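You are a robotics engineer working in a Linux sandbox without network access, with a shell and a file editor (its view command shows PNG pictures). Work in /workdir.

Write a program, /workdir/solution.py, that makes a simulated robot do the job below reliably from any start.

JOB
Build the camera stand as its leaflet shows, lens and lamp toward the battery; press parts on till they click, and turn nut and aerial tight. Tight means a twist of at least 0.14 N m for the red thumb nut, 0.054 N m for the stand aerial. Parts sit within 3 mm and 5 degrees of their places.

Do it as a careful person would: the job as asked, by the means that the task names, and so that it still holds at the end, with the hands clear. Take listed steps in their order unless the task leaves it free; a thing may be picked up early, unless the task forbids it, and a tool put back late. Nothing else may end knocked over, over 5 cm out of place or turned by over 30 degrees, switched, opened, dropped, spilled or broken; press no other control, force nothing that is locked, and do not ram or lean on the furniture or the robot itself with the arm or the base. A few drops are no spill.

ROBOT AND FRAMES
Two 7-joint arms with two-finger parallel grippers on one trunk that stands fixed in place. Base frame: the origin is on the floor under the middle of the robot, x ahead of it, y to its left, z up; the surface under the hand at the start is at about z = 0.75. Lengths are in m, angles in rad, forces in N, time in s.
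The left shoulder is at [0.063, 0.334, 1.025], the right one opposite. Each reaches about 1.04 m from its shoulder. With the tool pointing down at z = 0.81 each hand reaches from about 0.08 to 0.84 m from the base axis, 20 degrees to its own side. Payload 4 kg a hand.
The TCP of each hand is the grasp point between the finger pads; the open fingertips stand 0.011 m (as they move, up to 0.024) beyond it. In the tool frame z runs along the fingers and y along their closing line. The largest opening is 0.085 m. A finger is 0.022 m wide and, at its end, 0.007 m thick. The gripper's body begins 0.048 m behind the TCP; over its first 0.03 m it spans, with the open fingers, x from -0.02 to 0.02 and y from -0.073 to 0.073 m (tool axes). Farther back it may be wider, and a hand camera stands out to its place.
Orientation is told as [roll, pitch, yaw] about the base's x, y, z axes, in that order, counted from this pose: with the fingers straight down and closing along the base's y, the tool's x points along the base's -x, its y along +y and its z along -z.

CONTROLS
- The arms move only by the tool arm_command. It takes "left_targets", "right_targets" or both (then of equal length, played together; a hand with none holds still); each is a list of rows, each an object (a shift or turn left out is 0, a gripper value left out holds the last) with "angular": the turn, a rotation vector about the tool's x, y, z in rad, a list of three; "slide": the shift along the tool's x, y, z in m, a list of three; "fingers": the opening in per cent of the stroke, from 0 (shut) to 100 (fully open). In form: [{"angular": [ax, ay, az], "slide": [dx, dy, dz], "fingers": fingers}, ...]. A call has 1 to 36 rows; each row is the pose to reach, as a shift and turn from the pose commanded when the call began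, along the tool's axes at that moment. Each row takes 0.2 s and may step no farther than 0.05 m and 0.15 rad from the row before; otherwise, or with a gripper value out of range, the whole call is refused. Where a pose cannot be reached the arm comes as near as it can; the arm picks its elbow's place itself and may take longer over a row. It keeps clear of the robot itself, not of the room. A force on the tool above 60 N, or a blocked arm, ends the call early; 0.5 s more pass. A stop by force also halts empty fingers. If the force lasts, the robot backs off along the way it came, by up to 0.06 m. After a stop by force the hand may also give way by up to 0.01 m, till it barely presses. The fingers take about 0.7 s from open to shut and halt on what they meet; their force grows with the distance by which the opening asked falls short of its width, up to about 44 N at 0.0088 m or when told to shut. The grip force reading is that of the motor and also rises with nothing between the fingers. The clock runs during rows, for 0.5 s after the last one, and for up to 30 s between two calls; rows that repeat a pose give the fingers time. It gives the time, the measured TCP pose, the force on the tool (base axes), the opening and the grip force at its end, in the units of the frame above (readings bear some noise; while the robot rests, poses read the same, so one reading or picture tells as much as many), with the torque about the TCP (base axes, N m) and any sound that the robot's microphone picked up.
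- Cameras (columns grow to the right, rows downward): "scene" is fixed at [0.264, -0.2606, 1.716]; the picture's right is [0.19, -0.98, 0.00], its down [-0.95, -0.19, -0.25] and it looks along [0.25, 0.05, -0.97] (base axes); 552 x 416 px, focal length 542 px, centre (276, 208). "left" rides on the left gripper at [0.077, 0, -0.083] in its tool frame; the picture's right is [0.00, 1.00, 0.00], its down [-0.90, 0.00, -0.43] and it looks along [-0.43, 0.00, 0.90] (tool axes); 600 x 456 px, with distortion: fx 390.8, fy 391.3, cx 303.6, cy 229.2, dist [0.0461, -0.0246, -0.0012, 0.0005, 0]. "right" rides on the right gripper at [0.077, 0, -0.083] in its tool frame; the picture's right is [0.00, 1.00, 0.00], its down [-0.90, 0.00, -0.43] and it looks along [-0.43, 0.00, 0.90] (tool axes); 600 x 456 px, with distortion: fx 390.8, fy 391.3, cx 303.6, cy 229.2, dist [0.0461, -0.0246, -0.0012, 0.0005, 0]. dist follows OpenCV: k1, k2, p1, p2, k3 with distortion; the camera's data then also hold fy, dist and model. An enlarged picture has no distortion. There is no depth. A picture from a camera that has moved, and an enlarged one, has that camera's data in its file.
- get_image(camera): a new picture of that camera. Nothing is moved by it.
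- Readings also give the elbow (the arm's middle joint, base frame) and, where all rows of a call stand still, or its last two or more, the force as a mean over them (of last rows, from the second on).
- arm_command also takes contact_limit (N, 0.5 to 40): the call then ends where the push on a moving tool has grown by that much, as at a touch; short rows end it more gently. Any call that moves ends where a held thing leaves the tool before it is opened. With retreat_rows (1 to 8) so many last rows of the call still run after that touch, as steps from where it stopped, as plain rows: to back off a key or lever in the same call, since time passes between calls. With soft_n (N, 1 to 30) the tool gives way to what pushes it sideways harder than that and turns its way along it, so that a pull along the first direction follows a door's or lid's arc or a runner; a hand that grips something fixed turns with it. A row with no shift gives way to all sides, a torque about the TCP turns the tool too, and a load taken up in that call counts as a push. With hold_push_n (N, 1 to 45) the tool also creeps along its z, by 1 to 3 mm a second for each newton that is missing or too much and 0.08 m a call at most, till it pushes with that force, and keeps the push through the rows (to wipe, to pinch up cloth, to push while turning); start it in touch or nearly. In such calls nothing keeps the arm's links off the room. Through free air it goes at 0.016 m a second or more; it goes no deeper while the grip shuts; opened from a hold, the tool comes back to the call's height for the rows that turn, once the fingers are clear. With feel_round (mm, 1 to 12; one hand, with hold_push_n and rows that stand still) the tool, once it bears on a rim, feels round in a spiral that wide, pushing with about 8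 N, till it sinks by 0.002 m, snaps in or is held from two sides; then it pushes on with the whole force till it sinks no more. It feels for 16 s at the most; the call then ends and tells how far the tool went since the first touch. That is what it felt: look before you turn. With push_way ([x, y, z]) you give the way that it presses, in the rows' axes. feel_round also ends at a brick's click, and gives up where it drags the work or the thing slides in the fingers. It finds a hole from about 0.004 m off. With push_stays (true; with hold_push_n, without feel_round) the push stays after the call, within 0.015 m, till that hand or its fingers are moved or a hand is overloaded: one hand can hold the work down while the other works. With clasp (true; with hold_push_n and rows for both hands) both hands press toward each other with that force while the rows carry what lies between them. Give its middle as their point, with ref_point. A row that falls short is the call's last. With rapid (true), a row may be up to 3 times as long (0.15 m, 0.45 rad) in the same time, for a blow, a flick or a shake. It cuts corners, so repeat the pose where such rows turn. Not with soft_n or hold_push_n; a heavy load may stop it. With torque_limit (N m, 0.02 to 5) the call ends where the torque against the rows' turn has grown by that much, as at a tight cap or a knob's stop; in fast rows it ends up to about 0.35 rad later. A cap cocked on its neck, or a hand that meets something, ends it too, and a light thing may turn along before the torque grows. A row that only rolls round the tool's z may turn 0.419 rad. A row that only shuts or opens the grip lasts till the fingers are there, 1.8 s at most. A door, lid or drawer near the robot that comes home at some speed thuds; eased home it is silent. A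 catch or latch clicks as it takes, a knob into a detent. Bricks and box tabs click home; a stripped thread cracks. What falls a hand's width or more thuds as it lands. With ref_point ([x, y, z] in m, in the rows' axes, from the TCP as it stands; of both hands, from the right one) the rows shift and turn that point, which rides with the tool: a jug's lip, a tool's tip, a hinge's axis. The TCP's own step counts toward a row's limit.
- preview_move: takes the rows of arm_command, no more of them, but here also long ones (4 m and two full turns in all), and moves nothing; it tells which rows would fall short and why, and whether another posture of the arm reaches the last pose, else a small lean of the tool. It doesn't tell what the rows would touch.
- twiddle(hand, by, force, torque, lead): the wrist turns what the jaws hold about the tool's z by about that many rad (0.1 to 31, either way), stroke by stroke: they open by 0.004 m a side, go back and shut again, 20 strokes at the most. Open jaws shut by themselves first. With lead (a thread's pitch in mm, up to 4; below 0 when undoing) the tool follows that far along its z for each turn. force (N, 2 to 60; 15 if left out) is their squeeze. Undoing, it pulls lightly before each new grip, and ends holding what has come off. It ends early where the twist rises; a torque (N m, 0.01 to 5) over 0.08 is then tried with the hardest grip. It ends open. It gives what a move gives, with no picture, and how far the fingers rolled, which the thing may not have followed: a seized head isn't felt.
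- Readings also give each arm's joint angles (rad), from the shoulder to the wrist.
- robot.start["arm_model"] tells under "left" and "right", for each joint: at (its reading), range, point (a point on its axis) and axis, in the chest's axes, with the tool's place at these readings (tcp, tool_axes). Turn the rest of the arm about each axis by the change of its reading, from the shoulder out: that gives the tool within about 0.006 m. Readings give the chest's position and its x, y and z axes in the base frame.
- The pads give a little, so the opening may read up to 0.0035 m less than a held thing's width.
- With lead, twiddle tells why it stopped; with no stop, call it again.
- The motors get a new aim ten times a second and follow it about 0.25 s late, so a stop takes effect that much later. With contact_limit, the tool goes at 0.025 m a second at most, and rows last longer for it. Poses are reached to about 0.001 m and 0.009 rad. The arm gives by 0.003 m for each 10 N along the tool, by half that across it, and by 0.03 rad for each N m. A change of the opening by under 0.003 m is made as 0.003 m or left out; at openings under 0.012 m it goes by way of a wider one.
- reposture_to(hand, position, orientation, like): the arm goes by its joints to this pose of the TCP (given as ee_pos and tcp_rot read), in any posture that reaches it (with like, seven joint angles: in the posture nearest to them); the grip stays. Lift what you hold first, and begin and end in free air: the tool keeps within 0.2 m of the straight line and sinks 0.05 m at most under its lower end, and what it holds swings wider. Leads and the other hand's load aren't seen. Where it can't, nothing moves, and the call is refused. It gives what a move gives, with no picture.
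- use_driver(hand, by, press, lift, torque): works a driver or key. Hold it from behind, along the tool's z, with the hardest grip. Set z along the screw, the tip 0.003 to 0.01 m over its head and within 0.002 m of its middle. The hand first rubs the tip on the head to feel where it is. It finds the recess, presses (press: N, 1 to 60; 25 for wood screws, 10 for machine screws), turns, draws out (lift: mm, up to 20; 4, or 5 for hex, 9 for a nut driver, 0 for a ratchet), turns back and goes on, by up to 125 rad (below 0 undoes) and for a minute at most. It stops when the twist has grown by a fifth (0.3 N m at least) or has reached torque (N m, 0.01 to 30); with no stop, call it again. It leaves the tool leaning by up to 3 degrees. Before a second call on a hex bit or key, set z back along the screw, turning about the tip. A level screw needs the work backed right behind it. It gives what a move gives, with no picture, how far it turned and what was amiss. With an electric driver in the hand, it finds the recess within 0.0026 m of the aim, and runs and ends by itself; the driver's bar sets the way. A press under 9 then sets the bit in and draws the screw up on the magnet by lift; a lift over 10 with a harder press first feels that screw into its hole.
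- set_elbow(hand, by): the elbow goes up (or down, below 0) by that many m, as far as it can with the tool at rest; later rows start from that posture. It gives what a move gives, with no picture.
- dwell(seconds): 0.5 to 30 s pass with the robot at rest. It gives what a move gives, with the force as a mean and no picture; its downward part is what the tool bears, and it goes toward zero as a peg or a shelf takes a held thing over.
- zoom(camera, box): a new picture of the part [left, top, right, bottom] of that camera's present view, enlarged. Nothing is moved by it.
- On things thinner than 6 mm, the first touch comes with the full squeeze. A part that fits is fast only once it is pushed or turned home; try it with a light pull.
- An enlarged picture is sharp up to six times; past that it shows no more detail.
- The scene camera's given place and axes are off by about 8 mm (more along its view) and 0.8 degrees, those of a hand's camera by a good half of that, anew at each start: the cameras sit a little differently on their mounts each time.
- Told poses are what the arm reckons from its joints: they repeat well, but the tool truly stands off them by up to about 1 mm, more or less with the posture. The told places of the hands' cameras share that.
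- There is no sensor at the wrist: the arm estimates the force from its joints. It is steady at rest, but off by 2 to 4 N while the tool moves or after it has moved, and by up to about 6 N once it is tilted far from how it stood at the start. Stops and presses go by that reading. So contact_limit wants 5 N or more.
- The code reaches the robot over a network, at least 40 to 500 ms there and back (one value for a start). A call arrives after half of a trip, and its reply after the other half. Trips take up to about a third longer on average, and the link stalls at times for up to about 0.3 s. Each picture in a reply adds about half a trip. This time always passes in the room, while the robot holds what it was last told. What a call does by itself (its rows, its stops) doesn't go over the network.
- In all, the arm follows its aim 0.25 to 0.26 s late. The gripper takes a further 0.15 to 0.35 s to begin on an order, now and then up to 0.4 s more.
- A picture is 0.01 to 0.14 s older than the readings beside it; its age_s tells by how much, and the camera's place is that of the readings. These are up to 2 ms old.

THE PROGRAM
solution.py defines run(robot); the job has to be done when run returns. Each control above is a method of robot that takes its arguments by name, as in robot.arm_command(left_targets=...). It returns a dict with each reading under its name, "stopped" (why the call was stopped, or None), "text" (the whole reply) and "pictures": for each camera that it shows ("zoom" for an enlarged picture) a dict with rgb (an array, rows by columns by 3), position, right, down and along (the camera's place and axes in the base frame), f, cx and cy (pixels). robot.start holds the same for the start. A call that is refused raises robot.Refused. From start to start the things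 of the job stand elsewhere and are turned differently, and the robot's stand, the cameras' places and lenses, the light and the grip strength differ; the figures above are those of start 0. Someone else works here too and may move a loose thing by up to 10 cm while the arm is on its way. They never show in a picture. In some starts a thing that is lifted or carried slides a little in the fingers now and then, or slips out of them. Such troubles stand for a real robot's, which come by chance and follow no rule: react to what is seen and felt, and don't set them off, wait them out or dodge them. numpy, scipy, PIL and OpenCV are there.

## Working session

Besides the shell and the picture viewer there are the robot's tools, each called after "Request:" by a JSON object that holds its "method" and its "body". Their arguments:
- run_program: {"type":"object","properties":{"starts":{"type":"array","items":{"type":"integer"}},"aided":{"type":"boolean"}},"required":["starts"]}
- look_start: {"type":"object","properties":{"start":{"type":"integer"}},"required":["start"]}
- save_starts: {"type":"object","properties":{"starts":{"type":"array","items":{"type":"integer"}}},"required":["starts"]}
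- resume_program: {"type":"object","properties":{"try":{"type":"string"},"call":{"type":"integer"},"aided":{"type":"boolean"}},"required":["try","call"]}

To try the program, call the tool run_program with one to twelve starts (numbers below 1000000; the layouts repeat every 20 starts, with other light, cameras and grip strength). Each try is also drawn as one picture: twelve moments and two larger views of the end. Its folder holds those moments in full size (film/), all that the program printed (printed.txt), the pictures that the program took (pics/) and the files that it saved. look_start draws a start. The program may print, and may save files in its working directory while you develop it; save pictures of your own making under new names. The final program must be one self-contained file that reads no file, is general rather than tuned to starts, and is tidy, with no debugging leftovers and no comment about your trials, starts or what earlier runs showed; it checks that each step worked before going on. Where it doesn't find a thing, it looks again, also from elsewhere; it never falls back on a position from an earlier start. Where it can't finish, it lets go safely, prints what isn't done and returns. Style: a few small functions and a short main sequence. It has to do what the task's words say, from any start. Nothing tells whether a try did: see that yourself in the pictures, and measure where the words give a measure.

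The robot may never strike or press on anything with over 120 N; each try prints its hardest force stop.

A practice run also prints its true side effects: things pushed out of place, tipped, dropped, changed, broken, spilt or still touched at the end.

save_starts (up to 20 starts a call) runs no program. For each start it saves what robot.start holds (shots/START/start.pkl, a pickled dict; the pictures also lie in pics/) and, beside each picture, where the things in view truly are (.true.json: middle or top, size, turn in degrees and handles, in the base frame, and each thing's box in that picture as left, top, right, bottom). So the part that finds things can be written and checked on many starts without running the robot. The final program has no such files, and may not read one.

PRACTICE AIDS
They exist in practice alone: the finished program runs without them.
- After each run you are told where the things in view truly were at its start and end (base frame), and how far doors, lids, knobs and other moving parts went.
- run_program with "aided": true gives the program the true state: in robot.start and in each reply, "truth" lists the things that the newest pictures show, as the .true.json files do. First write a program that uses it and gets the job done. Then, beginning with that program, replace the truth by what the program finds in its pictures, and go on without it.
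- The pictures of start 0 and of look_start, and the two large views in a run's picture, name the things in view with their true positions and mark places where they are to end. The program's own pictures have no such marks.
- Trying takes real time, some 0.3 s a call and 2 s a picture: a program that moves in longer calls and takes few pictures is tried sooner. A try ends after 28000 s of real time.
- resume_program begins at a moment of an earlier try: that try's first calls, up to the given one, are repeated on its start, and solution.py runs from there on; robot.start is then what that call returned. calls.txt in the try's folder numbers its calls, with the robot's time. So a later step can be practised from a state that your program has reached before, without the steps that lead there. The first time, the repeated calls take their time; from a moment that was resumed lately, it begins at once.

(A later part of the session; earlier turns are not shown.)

```bash
cd /workdir && wc -l src/*.py && cat src/1_*.py src/2_*.py
```

```text
   71 src/1_geometry.py
  126 src/2_shapes.py
  170 src/3_sight.py
  272 src/4_search.py
  207 src/5_arm.py
  217 src/6_plan.py
  222 src/7_bench.py
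  357 src/8_job.py
 1642 total
import collections
import functools
import itertools
import random

import cv2
import numpy as np
from scipy import ndimage
from scipy.spatial.transform import Rotation

# ---------------------------------------------------------------- geometry
# Poses are 4 x 4 matrices. Lengths are in millimetres throughout; only the calls to the robot use metres.

TABLE = 750.0
inv = np.linalg.inv


def pose(shift=(0, 0, 0), turn=(0, 0, 0)):
    T = np.eye(4)
    T[:3, :3] = cv2.Rodrigues(np.array(turn, float))[0]
    T[:3, 3] = shift
    return T


def at(x=0.0, y=0.0, z=0.0):
    return pose((x, y, z))


def rx(degrees):
    return pose(turn=(np.radians(degrees), 0, 0))


def ry(degrees):
    return pose(turn=(0, np.radians(degrees), 0))


def rz(degrees):
    return pose(turn=(0, 0, np.radians(degrees)))


def turn_of(T):
    return Rotation.from_matrix(T[:3, :3]).as_rotvec()


def apply(T, points):
    """The points (n x 3) as seen from outside the frame T, or outside each of a stack of frames."""
    return points @ np.swapaxes(T[..., :3, :3], -1, -2) + T[..., None, :3, 3]


def unit(v):
    return v / np.maximum(np.linalg.norm(v, axis=-1, keepdims=True), 1e-12)


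def gap(A, B):
    """The distance (mm) and the angle (degrees) between two poses."""
    return np.linalg.norm(A[:3, 3] - B[:3, 3]), np.degrees(np.linalg.norm(turn_of(inv(A) @ B)))


def wrap(angle):
    return (angle + np.pi) % (2 * np.pi) - np.pi


def heading(T):
    """The compass direction (rad) of a tool's closing line."""
    return np.arctan2(-T[0, 1], T[1, 1])


HERE = np.eye(4)
DOWN = ry(180)


# ---------------------------------------------------------------- shapes

def rect(width, depth):
    return np.array([[1, -1], [1, 1], [-1, 1], [-1, -1]]) * [width / 2, depth / 2]


def ring(diameter, sides=24):
    angles = (np.arange(sides) + 0.5) * 2 * np.pi / sides
    return np.c_[np.cos(angles), np.sin(angles)] * diameter / 2


class Solid:
    """A convex body between a lower and an upper outline. A very thin one is a mark drawn on a face."""

    def __init__(self, lower, upper, z0, z1, colour, place, bevel=0.0):
        self.moved = lambda T: Solid(lower, upper, z0, z1, colour, T @ place, bevel)
        count = len(lower)
        low, high = apply(place, np.c_[lower, [z0] * count]), apply(place, np.c_[upper, [z1] * count])
        next_low, next_high = np.roll(low, -1, 0), np.roll(high, -1, 0)
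        up, side = np.tile(place[:3, 2], (count, 1)), unit(np.cross(next_low - low, high - low))
        self.flat, self.colour, self.bevel, self.corners = z1 - z0 < 1, colour, bevel, np.r_[low, high]
        self.normals = np.r_[side, up[:1], -up[:1]]
        self.offsets = (self.normals * np.r_[low, high[:1], low[:1]]).sum(1)
        self.edges = [(high, next_high, up, up, True)] if self.flat else [
            (high, next_high, side, up, count < 13 or side[0] @ up[0] < 0.3),
            (low, next_low, side, -up, count < 13 or side[0] @ up[0] > -0.3),
            (low, high, np.roll(side, 1, 0), side, count < 9)]

    def entry(self, points, rays):
        """How far each ray runs until it enters the body; infinity where it misses."""
        rate = rays @ self.normals.T + 1e-9
        run = (self.offsets - 0.05 - points @ self.normals.T) / rate
        enter, leave = np.where(rate < 0, run, -1e4).max(1), np.where(rate >= 0, run, 1e4).min(1)
        return np.where(leave > np.maximum(enter, 0.2), enter, np.inf)


def box(width, depth, z0, z1, colour=None, place=HERE, bevel=0.7):
    return Solid(rect(width, depth), rect(width, depth), z0, z1, colour, place, bevel)


def rod(lower, upper, z0, z1, colour=None, place=HERE, sides=24):
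    return Solid(ring(lower, sides), ring(upper, sides), z0, z1, colour, place)


def mark(outline, place, colour=None):
    return Solid(outline, outline, -0.5, 0.06, colour, place)


class Shape:
    """Solids and marks, with sample points along all their edges."""

    def __init__(self, *pieces, spacing=1.5):
        self.pieces = pieces
        self.solids = [piece for piece in pieces if not piece.flat]
        self.corners = np.vstack([solid.corners for solid in self.solids])
        self.middle = (self.corners.min(0) + self.corners.max(0)) / 2
        samples = []
        for piece in pieces:
            for starts, ends, first, second, sharp in piece.edges:
                for a, b, n1, n2 in zip(starts, ends, first, second):
                    count = max(1, int(np.linalg.norm(b - a) / spacing))
                    samples += [np.r_[a + (i + 0.5) / count * (b - a), unit(b - a), n1, n2, piece.bevel, sharp]
                                for i in range(count)]
        self.samples = np.array(samples)

    def hides(self, points, eye):
        rays, reach = unit(eye - points), np.linalg.norm(eye - points, axis=1)
        return np.any([solid.entry(points, rays) < reach for solid in self.solids], axis=0)

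    def contour(self, eye):
        """The edge points that show from the eye, and the edges' directions there."""
        points, along, n1, n2, bevel, sharp = np.split(self.samples, [3, 6, 9, 12, 13], axis=1)
        rays = unit(eye - points)
        front1, front2 = (rays * n1).sum(1) > 0, (rays * n2).sum(1) > 0
        rim = front1 != front2
        shown = rim | (front1 & front2 & (sharp[:, 0] > 0))
        shown[shown] = ~self.hides(points[shown], eye)
        out, across = n1 + n2, unit(np.cross(rays, along))
        across *= np.sign((across * out).sum(1))[:, None]
        rounded = points + bevel * (np.where(rim[:, None], across, unit(out)) - out)
        return rounded[shown], along[shown]

    def rest(self, turned):
        """The pose of the shape, turned so, with its middle over the origin and its lowest point at z = 0."""
        corners = apply(turned, self.corners)
        low, high = corners.min(0), corners.max(0)
        return at(-(low[0] + high[0]) / 2, -(low[1] + high[1]) / 2, -low[2]) @ turned

    def from_above(self, T, places):
        """The height and colour that the shape, at pose T, shows over each of the places (n x 2)."""
        starts = apply(inv(T), np.c_[places, np.full(len(places), 2000.0)])
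        runs = np.array([piece.entry(starts, np.tile(-T[2, :3], (len(places), 1))) for piece in self.pieces])
        return 2000 - runs.min(0), np.array([piece.colour for piece in self.pieces])[runs.argmin(0)]


# Each part stands upright in its own frame: the origin is in its underside and its front looks along -y.
FRONT, BACK = rx(90), rx(-90)
SHAPES = {
    "foot": Shape(box(100, 60, 0, 1.2), box(150, 110, 1.2, 20, "dark", bevel=3),
                  box(36, 36, 20, 40, "dark", at(0, 20)), mark(rect(27.5, 27.5), at(0, 20, 40), "dark"),
                  box(48.8, 24.8, 20, 36, "dark", at(0, -36)), mark(rect(43.5, 19.6), at(0, -36, 36), "dark"),
                  rod(5.6, 5.6, 20, 27.6, None, at(58, -36)), spacing=2.5),
    "battery": Shape(box(40, 16, 0, 48, "blue", bevel=1), mark(rect(32, 20.4), at(0, -8, 31.8) @ FRONT, "light"),
                     mark(rect(32, 20.4), at(0, 8, 31.8) @ BACK, "light")),
    "aerial": Shape(rod(12.6, 12.6, 0, 12, None), rod(12.3, 12.7, 12, 31, "dark"), rod(12.7, 8.7, 31, 71, "dark"),
                    rod(8.7, 7, 71, 74.7, "dark")),
    "column": Shape(box(24, 24, 0, 85, "light"), box(14, 14, 85, 94, "light"), rod(6, 6, 94, 109, "light")),
    "bridge": Shape(box(164, 30, 0, 10, "dark"), mark(rect(14.7, 14.7), at(0, 0, 10)), mark(rect(14.7, 14.7), rx(180)),
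                    box(17.6, 10.4, 10, 18.7, "light", at(-58)), box(17.6, 10.4, 10, 18.7, "light", at(58))),
    "nut": Shape(rod(17.5, 17.5, 0, 3.4, "red"), rod(26.6, 26.6, 3.4, 14, "red", sides=12),
                 mark(ring(6.6), at(0, 0, 14)), spacing=1),
    "camera": Shape(box(42, 30, 0, 10, "white"), box(42, 30, 10, 32, "white"), box(42, 30, 32, 48, "white"),
                    rod(24.7, 24.7, 0, 7, "dark", at(0, -15, 27) @ FRONT),
                    mark(ring(4.3), at(0, 0, 47.9)), mark(ring(6.7), at(13, 6, 48), "dark"),
                    mark(rect(19.5, 12), rx(180), "dark")),
    "lamp": Shape(box(50, 32.8, 0, 11, "dark", at(0, -4.4), bevel=1), box(50, 24, 11, 51.7, "dark", bevel=1),
                  *[box(3.4, 8.8, 11, 46, "dark", at(x, -16.4), bevel=0.5) for x in (-23.2, 23.2)],
                  *[box(4.4, 3.3, 11, 44, "dark", at(x, -19), bevel=0.5) for x in (-19.3, 19.3)],
                  mark(rect(38, 34), at(0, -12.2, 31.7) @ FRONT), mark(rect(19.5, 12), rx(180), "dark")),
    "filter": Shape(box(41.9, 4.2, 0, 53.7, "orange", bevel=0.5)),
    "microphone": Shape(rod(3.4, 3.4, 1, 14, None), rod(13, 13, 14, 40, "light"), rod(14, 20.8, 40, 43.2, "dark"),
                        rod(20.8, 20.8, 43.2, 56.4, "dark"), rod(20.8, 16, 56.4, 59.6, "dark"), spacing=1),
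    "rack": Shape(box(180, 40, 0, 20, "light"), spacing=3),
}
```

```bash
cd /workdir && cat src/3_*.py src/4_*.py
```

```text
# ---------------------------------------------------------------- pictures

MOUNT = at(77.5, -0.9, -83.5) @ ry(-25.47) @ rz(90)


def fingertip(opening):
    """How far the fingertips stand beyond the TCP."""
    return np.sqrt(57.0 ** 2 - (opening / 2 - 5.5) ** 2) - 32.5


def hand_boxes(opening):
    """The hand as boxes in the tool frame: width, depth, lowest z, highest z, and x, y of the middle."""
    tip, half = fingertip(opening), opening / 2
    boxes = [(40, 84, -100, -48, 0, 0), (76, 76, -260, -98, 0, 0), (24, 38, -118, -81, -44, 0),
             (36, 32, -113, -83, 79, 0), (40, 90, -162, -141, 57, 0), (110, 110, -360, -260, 0, 0)]
    for side in (-1, 1):
        boxes += [(22, 7, tip - 38, tip, 0, side * (half + 3.5)), (20, 7, tip - 42, tip - 6, 0, side * (half + 10.5)),
                  (30, 31, tip - 60, tip - 39, 0, side * (half + 16.5)), (40, 50, -90, tip - 60, 0, side * 49)]
    return boxes


class View:
    """A picture from the hand camera, free of distortion. `correction` takes the told camera pose to the true one."""

    correction = HERE

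    def __init__(self, picture, opening):
        self.rgb, self.f, self.centre = picture["rgb"], picture["f"], np.array([picture["cx"], picture["cy"]])
        if "dist" in picture:
            lens = np.array([[self.f, 0, picture["cx"]], [0, picture["fy"], picture["cy"]], [0, 0, 1]])
            ideal = np.array([[self.f, 0, picture["cx"]], [0, self.f, picture["cy"]], [0, 0, 1]])
            maps = cv2.initUndistortRectifyMap(lens, np.array(picture["dist"]), None, ideal,
                                               self.rgb.shape[1::-1], cv2.CV_32FC1)
            self.rgb = cv2.remap(self.rgb, *maps, cv2.INTER_LINEAR, borderMode=cv2.BORDER_REPLICATE)
        axes = Rotation.from_matrix(np.array([picture["right"], picture["down"], picture["along"]]).T)
        self.told = pose(1000 * np.array(picture["position"]), axes.as_rotvec())
        self.tool = self.told @ inv(MOUNT)
        self.tone = cv2.GaussianBlur(np.log(self.rgb.astype(np.float32) + 25), (0, 0), 0.8)
        self.fingers = Shape(*[box(w + 2, d + 2, z0, z1 + 1, place=at(x, y))
                               for w, d, z0, z1, x, y in hand_boxes(opening)[6:]], spacing=1e3)

    @property
    def camera(self):
        return self.told @ View.correction

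    def pixels(self, seen):
        """Where points given in the camera's frame fall in the picture."""
        return self.centre + self.f * seen[..., :2] / np.maximum(seen[..., 2:], 1)

    def apart(self, points, others):
        """How far (mm) the points seem to lie from the others at the most, across the line of sight."""
        seen, moved = apply(inv(self.camera), points), apply(inv(self.camera), others)
        return np.linalg.norm(np.cross(unit(seen), moved), axis=1).max()

    def within(self, pixels):
        return ((pixels > 3) & (pixels < np.array(self.rgb.shape[1::-1]) - 4)).all(-1)

    def unhidden(self, load):
        """An image that is 0 where the fingers or their load (points in the tool frame) are in the way, else 1."""
        image = np.ones(self.rgb.shape[:2], np.uint8)
        for points in [solid.corners for solid in self.fingers.solids] + [*load]:
            outline = cv2.convexHull(self.pixels(apply(inv(MOUNT @ View.correction), points)).astype(np.int32))
            cv2.fillConvexPoly(image, outline, 0)
        return cv2.erode(image, np.ones((15, 15), np.uint8))

    def strange_edges(self, known):
        """An image that is 1 near those edges that none of the known shapes, each with its pose, accounts for."""
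        edges = cv2.Canny(np.uint8(100 * (self.tone - 3.2)), 14, 28, L2gradient=True) // 255
        for shape, T in known:
            points = shape.contour((inv(T) @ self.camera)[:3, 3])[0]
            for pixel in self.pixels(apply(inv(self.camera) @ T, points)):
                cv2.circle(edges, np.int32(pixel.round()), 2, 0, -1)
        return cv2.dilate(edges, disc(5))

    def nearest_edges(self, pixels, normals, reach):
        """For each pixel the offset of the likeliest edge along its normal, and that edge's contrast."""
        steps = np.arange(-reach - 2, reach + 3)
        profile = 0
        for aside in (-2, 0, 2):
            line = (pixels + aside * normals[:, ::-1] * [1, -1])[:, None] + steps[:, None] * normals[:, None]
            profile = profile + cv2.remap(self.tone, line.astype(np.float32), None, cv2.INTER_LINEAR,
                                          borderMode=cv2.BORDER_REPLICATE) / 3
        slope, steps = np.linalg.norm(profile[:, 2:] - profile[:, :-2], axis=2), steps[2:-2]
        before, here, after = slope[:, :-2], slope[:, 1:-1], slope[:, 2:]
        merit = np.where((here >= before) & (here > after), here / (here + 0.15), 0) * np.exp(-(steps / reach) ** 2)
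        best = np.arange(len(pixels)), merit.argmax(1)
        bend = np.minimum(before[best] - 2 * here[best] + after[best], -1e-6)
        offsets = steps[best[1]] + np.clip((before[best] - after[best]) / bend / 2, -0.5, 0.5)
        return offsets, np.where(merit[best] > 0, here[best], 0)

    def match(self, shape, T, reach, blockers=()):
        """Pairs the shape's contour with edges in the picture up to `reach` mm off.

        Gives the contour points (camera frame), the way each is measured, how far off it is (mm) and the contrast.
        """
        camera = self.camera
        points, along = shape.contour((inv(T) @ camera)[:3, 3])
        into = inv(camera) @ T
        seen = apply(into, points)
        shown = self.within(self.pixels(seen))
        for other, place in [(self.fingers, self.tool), *blockers]:
            eye = (inv(place) @ camera)[:3, 3]
            shown[shown] = ~other.hides(apply(inv(place) @ T, points[shown]), eye)
        if not shown.any():
            return np.zeros((0, 3)), np.zeros((0, 3)), np.zeros(0), np.zeros(0)
        seen, along = seen[shown], along[shown] @ into[:3, :3].T
        normals = unit(self.pixels(seen + 0.1 * along) - self.pixels(seen))[:, ::-1] * [1, -1]
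        scale = self.f / seen[:, 2]
        offsets, contrast = self.nearest_edges(self.pixels(seen), normals, max(2, round(reach * scale.mean())))
        ways = np.c_[normals, -(normals * seen[:, :2]).sum(1) / seen[:, 2]]
        return seen, ways, offsets / scale, contrast


ON_TABLE = (30, 30, 0.01, 0.01, 0.01, 500)
ANYHOW = (30, 30, 30, 500, 500, 500)
IN_HAND = (6, 0.3, 6, 3, 150, 3)
IN_SEAT = (1, 1, 4, 15, 15, 30)
FROM_AFAR = (8, 6, 4, 3, 2, 1.5)
FINE = (3, 2, 1.5, 1, 0.7, 0.7)
COARSE = (6, 4) + FINE


def fit(views, shape, T, freedom=ON_TABLE, frame=None, reaches=FINE, blockers=(), calibrate=False):
    """Moves the pose T until the shape's contour lies on the edges in all views.

    `freedom` is how far it may be expected to shift (mm) and turn (mrad) along the axes of `frame`.
    With `calibrate` the camera's place on the hand is fitted too. Gives the pose and the share of contour found.
    """
    frame = pose(T[:3, 3]) if frame is None else frame
    stiffness = np.diag(0.2 / np.r_[freedom, (5, 5, 5, 8, 8, 8) if calibrate else [1e-6] * 6] ** 2)
    first, mounted, total, found = T, View.correction, np.zeros(12), 0.0
    for reach in reaches:
        slopes, misses, contrasts = [], [], []
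        for view in views:
            seen, ways, off, contrast = view.match(shape, T, reach, blockers)
            into = inv(frame) @ view.camera
            local, local_ways = apply(into, seen), ways @ into[:3, :3].T
            slopes.append(np.c_[local_ways, np.cross(local, local_ways) / 1000, -ways, -np.cross(seen, ways) / 1000])
            misses.append(off)
            contrasts.append(contrast)
        J, miss, contrast = np.vstack(slopes), np.concatenate(misses), np.concatenate(contrasts)
        if len(miss) < 30:
            return first, 0.0
        step = np.zeros(12)
        for _ in range(5):
            weight = (contrast / (contrast + 0.1)) ** 2 / (1 + (3 * (miss - J @ step) / reach) ** 2) ** 2
            step = np.linalg.solve(J.T @ (J * weight[:, None]) + stiffness, J.T @ (weight * miss) - stiffness @ total)
        total += step
        T = frame @ pose(total[:3], total[3:6] / 1000) @ inv(frame) @ first
        if calibrate:
            View.correction = mounted @ pose(total[6:9], total[9:] / 1000)
        found = np.mean(np.minimum(contrast / 0.08, 1) ** 2 * (np.abs(miss - J @ step) < 0.6 * reach))
    return T, found


def best_fit(views, shape, guesses, *arguments, **options):
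    return max((fit(views, shape, guess, *arguments, **options) for guess in guesses), key=lambda result: result[1])


def held_pose(view, shape, T, pads):
    """The pose of a part that was at T between the pads and may have slid down or swung since, and the share found."""
    T, found = fit([view], shape, T, IN_HAND, pads, COARSE)
    for turns in ((0, 7, -7, 15, -15), (25, -25, 40, -40, 60, -60), (0, 7, -7, 15, -15)):
        if found < 0.8:
            guesses = [at(z=-drop) @ pads @ ry(turn) @ inv(pads) @ T for turn in turns for drop in (-4, 0, 4, 9, 15)]
            other, share = best_fit([view], shape, guesses, IN_HAND, pads, COARSE)
            T, found = (other, share) if share > found + 0.1 else (T, found)
    return T, found


# ---------------------------------------------------------------- finding things

CELL, CORNER, MAP = 2.5, np.array([100.0, -850.0]), (360, 460)
PLACES = CORNER + CELL * np.moveaxis(np.indices(MAP), 0, -1)
WORKPLACE = (np.abs(PLACES - [500, -310]) < [320, 440]).all(-1)

# The least and the most brightness, red over green and green over blue (logarithms), against the table top.
COLOURS = {
    "wood": ((-1.1, -0.08, -0.22), (0.6, 0.08, 0.22)),
    "dark": ((-4.0, -0.27, -0.65), (-0.1, -0.03, -0.2)),
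    "light": ((-0.6, -0.27, -0.65), (2.0, -0.05, -0.27)),
    "white": ((0.0, -0.27, -0.65), (2.0, -0.05, -0.3)),
    "blue": ((-4.0, -2.0, -2.0), (2.0, -0.21, -0.58)),
    "red": ((-4.0, 0.5, -1.0), (2.0, 3.0, 1.0)),
    "orange": ((-1.3, 0.12, -0.1), (2.0, 0.45, 2.0)),
}
# How each thing can lie, the likeliest way first, and after what turn (degrees) an upright thing looks the same.
SIDES = [rx(90), HERE, rx(-90), ry(90), ry(-90), rx(180)]
RESTS = {
    "stand": [HERE], "rack": [HERE], "bridge": [HERE, rx(180), rx(138.4), rx(90), ry(90)],
    "battery": [rx(90), HERE, ry(90), rx(180)], "camera": SIDES, "lamp": SIDES, "nut": [HERE, rx(180), ry(90)],
    "column": [HERE, ry(90)], "microphone": [ry(82), rx(180)], "filter": [HERE, rx(90)], "aerial": [HERE, ry(90)],
}
SAME_AFTER = {"rack": 180, "bridge": 180, "filter": 180, "battery": 180, "column": 90, "nut": 30, "aerial": 30,
              "microphone": 30}
IN_RACK = {"filter": 4.0, "aerial": 4.0}
# A part that has fallen may lean on something.
TILTS = [rz(way) @ ry(tilt) @ rz(-way) for tilt, step in ((0, 360), (14, 60), (28, 36), (42, 30))
         for way in range(0, 360, step)]


def cells(points):
    """The map's row and column under each point."""
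    index = np.clip(np.round((points[..., :2] - CORNER) / CELL).astype(int), 0, np.array(MAP) - 1)
    return index[..., 0], index[..., 1]


def disc(radius):
    return cv2.getStructuringElement(cv2.MORPH_ELLIPSE, (2 * round(radius / CELL) + 1,) * 2)


def grown(area, radius):
    return cv2.dilate(np.uint8(area), disc(radius)) > 0


def footprint(points):
    """A map that is true inside the points' outline."""
    outline = cv2.convexHull(np.stack(cells(points)[::-1], -1).astype(np.int32))
    return cv2.fillConvexPoly(np.zeros(MAP, np.uint8), outline, 1) > 0


def corners(name, T):
    return apply(T, SHAPES[name].corners)


def middle(name, T):
    """The middle of the upright box round a thing."""
    points = corners(name, T)
    return (points.min(0) + points.max(0)) / 2


def rests(name):
    return [SHAPES[name].rest(turned) for turned in RESTS[name]]


def alternatives(name, T):
    """All the ways in which a thing may lie where it seems to lie, square to the pose T."""
    spot, found = max((T @ inv(rest) for rest in rests(name)), key=lambda spot: spot[2, 2]), [T]
    for rest, yaw in itertools.product(rests(name), (0, 90, 180, 270)):
        if not any(alike(name, spot @ rz(yaw) @ rest, other) for other in found):
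            found.append(spot @ rz(yaw) @ rest)
    return found


def alike(name, A, B):
    """Whether a thing looks the same in both attitudes."""
    between, period = inv(A) @ B, SAME_AFTER.get(name, 360)
    return between[2, 2] > 0.9 and abs((np.degrees(heading(between)) + period / 2) % period - period / 2) < 20


def overlaps(name, T, others):
    """Whether a thing would reach well into one of the other shapes, each given with its pose."""
    points = apply(T, SHAPES[name].samples[::4, :3])
    return any((solid.offsets - apply(inv(place), points) @ solid.normals.T).min(1).max() > 4
               for shape, place in others for solid in shape.solids)


def settle(views, name, guesses, freedom, reaches, others):
    """The fits of a resting thing from several guesses, the likeliest first. None may sink into the table."""
    fits = [fit(views, SHAPES[name], T, freedom, reaches=reaches, blockers=others) for T in guesses]
    fits = [(T, found * (corners(name, T)[:, 2].min() > TABLE - 3)) for T, found in fits]
    return sorted(fits, key=lambda result: -result[1] * (0.85 if overlaps(name, result[0], others) else 1))


def attitude(views, name, T, freedom, others):
    """How close views show a thing to lie near T, the share of its contour found, and whether no other way fits."""
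    T = settle(views, name, [at(x, y) @ T for x in (0, -6, 6) for y in (0, -6, 6)], freedom, COARSE, others)[0][0]
    (T, found), *rivals = settle(views, name, alternatives(name, T), freedom, COARSE, others)
    return T, found, all(alike(name, T, rival) or share < found - 0.15 for rival, share in rivals)


def turned_like(name, T, like):
    """Of the poses in which a thing looks the same as in T, the one most like `like`; or, lying, the most level."""
    period = SAME_AFTER.get(name, 360)
    if T[2, 2] > 0.9:
        return min((T @ rz(turn) for turn in range(0, 360, period)), key=lambda other: gap(other, like)[1])
    return T @ pose(turn=(0, 0, np.arctan2(-T[2, 1], -T[2, 0]))) if period == 30 and T[2, 2] > -0.9 else T


def blockers(name, T, things):
    """The other things that may hide some of a thing, as shapes with their poses."""
    return [(SHAPES[other], place) for other, place in things.items()
            if other != name and np.linalg.norm(middle(other, place)[:2] - middle(name, T)[:2]) < 130]


def template(shape, T, count=110):
    """Points with the colours that they should show: on the upper side of a shape, round it, and on its edges."""
    span = np.abs(apply(T, shape.corners)[:, :2]).max() + 8
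    places = np.stack(np.meshgrid(*[np.arange(-span, span)] * 2), -1)
    heights, colours = [grid.reshape(places.shape[:2]) for grid in shape.from_above(T, places.reshape(-1, 2))]
    depth = ndimage.distance_transform_edt(heights > 0)
    inner = (depth > min(2.5, 0.6 * depth.max())) & np.isin(colours, list(COLOURS))
    outer = np.abs(ndimage.distance_transform_edt(heights <= 0) - 5) < 1
    nearest = tuple(ndimage.distance_transform_edt(~inner, return_distances=False, return_indices=True))
    points, colours = np.dstack([places, heights[nearest] - 1.5]), colours[nearest]
    edges = apply(T, shape.contour(apply(inv(T), np.array([[0, 0, 2000]]))[0])[0])
    groups = [zip(points[inner], colours[inner]), [(p, f"no {c}") for p, c in zip(points[outer], colours[outer])],
              [(point, "edge") for point in edges]]
    return [random.Random(0).sample(group, min(count, len(group))) for group in map(list, groups)]


class Survey:
    """Pictures of the table from several sides, laid over each other in level planes.

    `covered` is where no table top shows, `beyond` the wide part of that: the leaflet and what lies off the table.
    """

    def __init__(self, views, load=(), beyond=True):
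        self.views, self.planes = views, {}
        self.seen, tones = [view.unhidden(load) for view in views], []
        for view, seen in zip(views, self.seen):
            red, green, blue = cv2.split(np.log(cv2.GaussianBlur(view.rgb.astype(np.float32), (0, 0), 0.7) + 6))
            tones.append(cv2.merge([green, red - green, green - blue]) * seen[..., None])
        centre = (np.abs(PLACES - [460, -300]) < [220, 280]).all(-1)
        laid = np.vstack([self.lay(view, tone, 0)[centre] for view, tone in zip(views, tones)])
        table = np.median(laid[laid[:, 0] > 0], axis=0)
        self.masks = {name: [cv2.inRange(tone - table, *limits) & seen for tone, seen in zip(tones, self.seen)]
                      for name, limits in COLOURS.items()}
        patches = ndimage.label(ndimage.binary_opening(self.share("wood", 0) > 0.3, iterations=2))[0]
        self.covered = patches != np.bincount(patches[patches > 0], minlength=2).argmax()
        wide = cv2.morphologyEx(self.covered.astype(np.uint8), cv2.MORPH_OPEN, disc(75))
        self.beyond = ndimage.binary_dilation(wide, np.ones((3, 3)), 10, self.covered) & beyond
        self.top = WORKPLACE & ~ndimage.binary_dilation(self.beyond, iterations=2)

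    @staticmethod
    def lay(view, image, height):
        """The image as it falls on the map at that height above the table."""
        lens = np.array([[view.f, 0, view.centre[0]], [0, view.f, view.centre[1]], [0, 0, 1]])
        grid = np.array([[0, CELL, CORNER[0]], [CELL, 0, CORNER[1]], [0, 0, TABLE + height], [0, 0, 1]])
        return cv2.warpPerspective(image, lens @ inv(view.camera)[:3] @ grid, MAP[::-1],
                                   flags=cv2.INTER_NEAREST | cv2.WARP_INVERSE_MAP)

    def share(self, colour, height):
        """A map of the share of the pictures that show the colour at that height."""
        height = 3 * round(height / 3)
        if (colour, height) not in self.planes and colour.startswith("no "):
            self.planes[colour, height] = (1 - self.share(colour[3:], height) + self.share("wood", height)) / 2
        if (colour, height) not in self.planes:
            shown, seen = [sum(self.lay(view, image, height) for view, image in zip(self.views, images))
                           for images in (self.masks[colour], self.seen)]
            self.planes[colour, height] = (shown / np.maximum(seen, 2)).astype(np.float32)
        return self.planes[colour, height]

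    def likeness(self, groups, places, yaws, level):
        """How well (0 to 1) the pictures suit a template at each of the places, turned by its yaw, at that level."""
        cos, sin, likeness = np.cos(yaws), np.sin(yaws), 1
        for group in groups:
            lacking = [1 - self.share(colour, level + z)[cells(places + np.c_[cos * x - sin * y, sin * x + cos * y])]
                       for (x, y, z), colour in group]
            likeness = likeness * (1 - np.sqrt(np.mean(np.square(lacking), axis=0)))
        return likeness

    def candidates(self, name, rest, groups, level, free, count):
        """The likeliest poses of a thing that rests so, somewhere on the free cells, each after its likeness."""
        central, found = sorted(groups[0], key=lambda item: np.linalg.norm(item[0][:2]))[:5], []
        plausible = np.mean([cv2.dilate(self.share(colour, level + z), disc(np.hypot(x, y) // 5 * 5))
                             for (x, y, z), colour in central], axis=0) > 0.2
        period = SAME_AFTER.get(name, 360) if abs(rest[2, 2]) > 0.99 else 360
        turns, spots = np.radians(np.arange(0, period, 10)), PLACES[free & plausible]
        places, yaws = np.repeat(spots, len(turns), axis=0), np.tile(turns, len(spots))
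        best = np.argsort(-self.likeness([group[:10] for group in groups], places, yaws, level))[:330 * count]
        places, yaws = np.repeat(places[best], 3, axis=0), (yaws[best, None] + np.radians([-3.3, 0, 3.3])).ravel()
        scores = self.likeness(groups, places, yaws, level)
        while len(found) < count and scores.max(initial=0) > 0.04:
            best = scores.argmax()
            found.append((scores[best], pose((*places[best], TABLE + level), (0, 0, yaws[best])) @ rest))
            alike = np.abs((np.degrees(yaws - yaws[best]) + period / 2) % period - period / 2) < max(period / 5, 16)
            scores[alike & (np.linalg.norm(places - places[best], axis=1) < 30)] = 0
        return found

    def options(self, name, things):
        """Likely poses of a thing that rests on the table or in the rack, each after its likeness."""
        taken = {other: footprint(corners(other, T)) for other, T in things.items()}
        ways = [(rest, 0, self.top & ~np.any([*taken.values()], axis=0)) for rest in rests(name)]
        if name in IN_RACK and "rack" in things:
            ways.insert(0, (ways[0][0], IN_RACK[name], taken["rack"]))
        found = [(likeness * (0.75 if rank else 1), T) for rank, (rest, level, free) in enumerate(ways) for likeness, T
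                 in self.candidates(name, rest, template(SHAPES[name], rest)[:2], level, free, 3 if rank else 12)]
        most, T = max(found, key=lambda option: option[0], default=(0, HERE))
        found += [(most, at(*shift) @ T) for shift in np.r_[ring(12, 6), ring(32, 6)]]
        return [option for option in found if option[0] > max(0.11, 0.6 * most)]

    def odd_options(self, name, things, near):
        """Likely poses of a part that has fallen near a place and may lean on the things or lie on them."""
        self.masks["edge"] = [view.strange_edges([(SHAPES[other], T) for other, T in things.items()]) & seen
                              for view, seen in zip(self.views, self.seen)]
        for height in range(0, 240, 3):
            self.planes.pop(("edge", height), None)
            self.share("edge", height)[grown(self.beyond, 25)] *= 0.4
        levels, found = collections.defaultdict(bool), []
        for points in [apply(T, solid.corners) for other, T in things.items() for solid in SHAPES[other].solids]:
            levels[0] |= grown(footprint(points), 0.8 * np.ptp(SHAPES[name].corners, axis=0).max())
            levels[10 * round((points[:, 2].max() - TABLE) / 10)] |= grown(footprint(points), 8)
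        area = self.top & (np.linalg.norm(PLACES - near, axis=-1) < 220)
        for rest in [SHAPES[name].rest(tilt @ turned) for turned in RESTS[name] for tilt in TILTS]:
            groups = template(SHAPES[name], rest, 60)[::2]
            for level, free in levels.items():
                found += self.candidates(name, rest, groups, level, free & area, 2)
        return sorted(found, key=lambda option: -option[0])[:60]

    def find(self, name, things, last=None, mistaken=(), fallen=None):
        """The pose of a thing among the other things, or None. If it has `fallen` at a place, it may lie any way.

        Its `last` pose is tried with the rest, and the `mistaken` poses count for less.
        """
        plain = self.options(name, things) + ([] if last is None else [(0.35, last)])
        odd = [] if fallen is None else self.odd_options(name, things, fallen)
        best, best_merit = None, 0.22
        for number, (likeness, T) in enumerate(plain + odd):
            freedom = ON_TABLE if number < len(plain) else ANYHOW
            T, found = settle(self.views, name, [T], freedom, FROM_AFAR, blockers(name, T, things))[0]
            merit = found * np.sqrt(likeness) * 0.7 ** sum(max(gap(T, other)) < 15 for other in mistaken)
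            if fallen is not None:
                merit /= 1 + np.square((T[:2, 3] - fallen) / 450).sum()
            best, best_merit = (T, merit) if merit > best_merit else (best, best_merit)
        return best

    def seated(self, name, T, others):
        """How far above its seat at T a part is seen, or None if it is not in there."""
        seen, found = fit(self.views, SHAPES[name], T, IN_SEAT, reaches=FROM_AFAR, blockers=others)
        likeness = self.likeness(template(SHAPES[name], HERE)[:1], seen[None, :2, 3], heading(seen), seen[2, 3] - TABLE)
        return seen[2, 3] - T[2, 3] if found * np.sqrt(likeness[0]) > 0.36 else None

    def right_edge(self):
        """The y of the table's right edge, behind which a wall stands."""
        rows = (PLACES[:, 0, 0] > 300) & (PLACES[:, 0, 0] < 650)
        return CORNER[1] + CELL * np.percentile(self.covered[rows].argmin(1), 30)

    def clutter(self, things):
        """A map of how high everything else stands. What is wide counts as a leaflet that leans back."""
        standing = self.covered.astype(np.uint8)
        for name, T in things.items():
            standing[grown(footprint(corners(name, T)), 25 if name == "stand" else 10)] = 0
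        standing = cv2.morphologyEx(standing, cv2.MORPH_OPEN, disc(5)) > 0
        heights = np.zeros(MAP, np.float32)
        for height in range(12, 130, 9):
            heights[standing] = height
            standing &= self.share("wood", height) < 0.1
        slope = np.minimum(12 + 1.55 * CELL * ndimage.distance_transform_edt(self.beyond), 280)
        return np.where(self.beyond, slope, heights).astype(np.float32)
```

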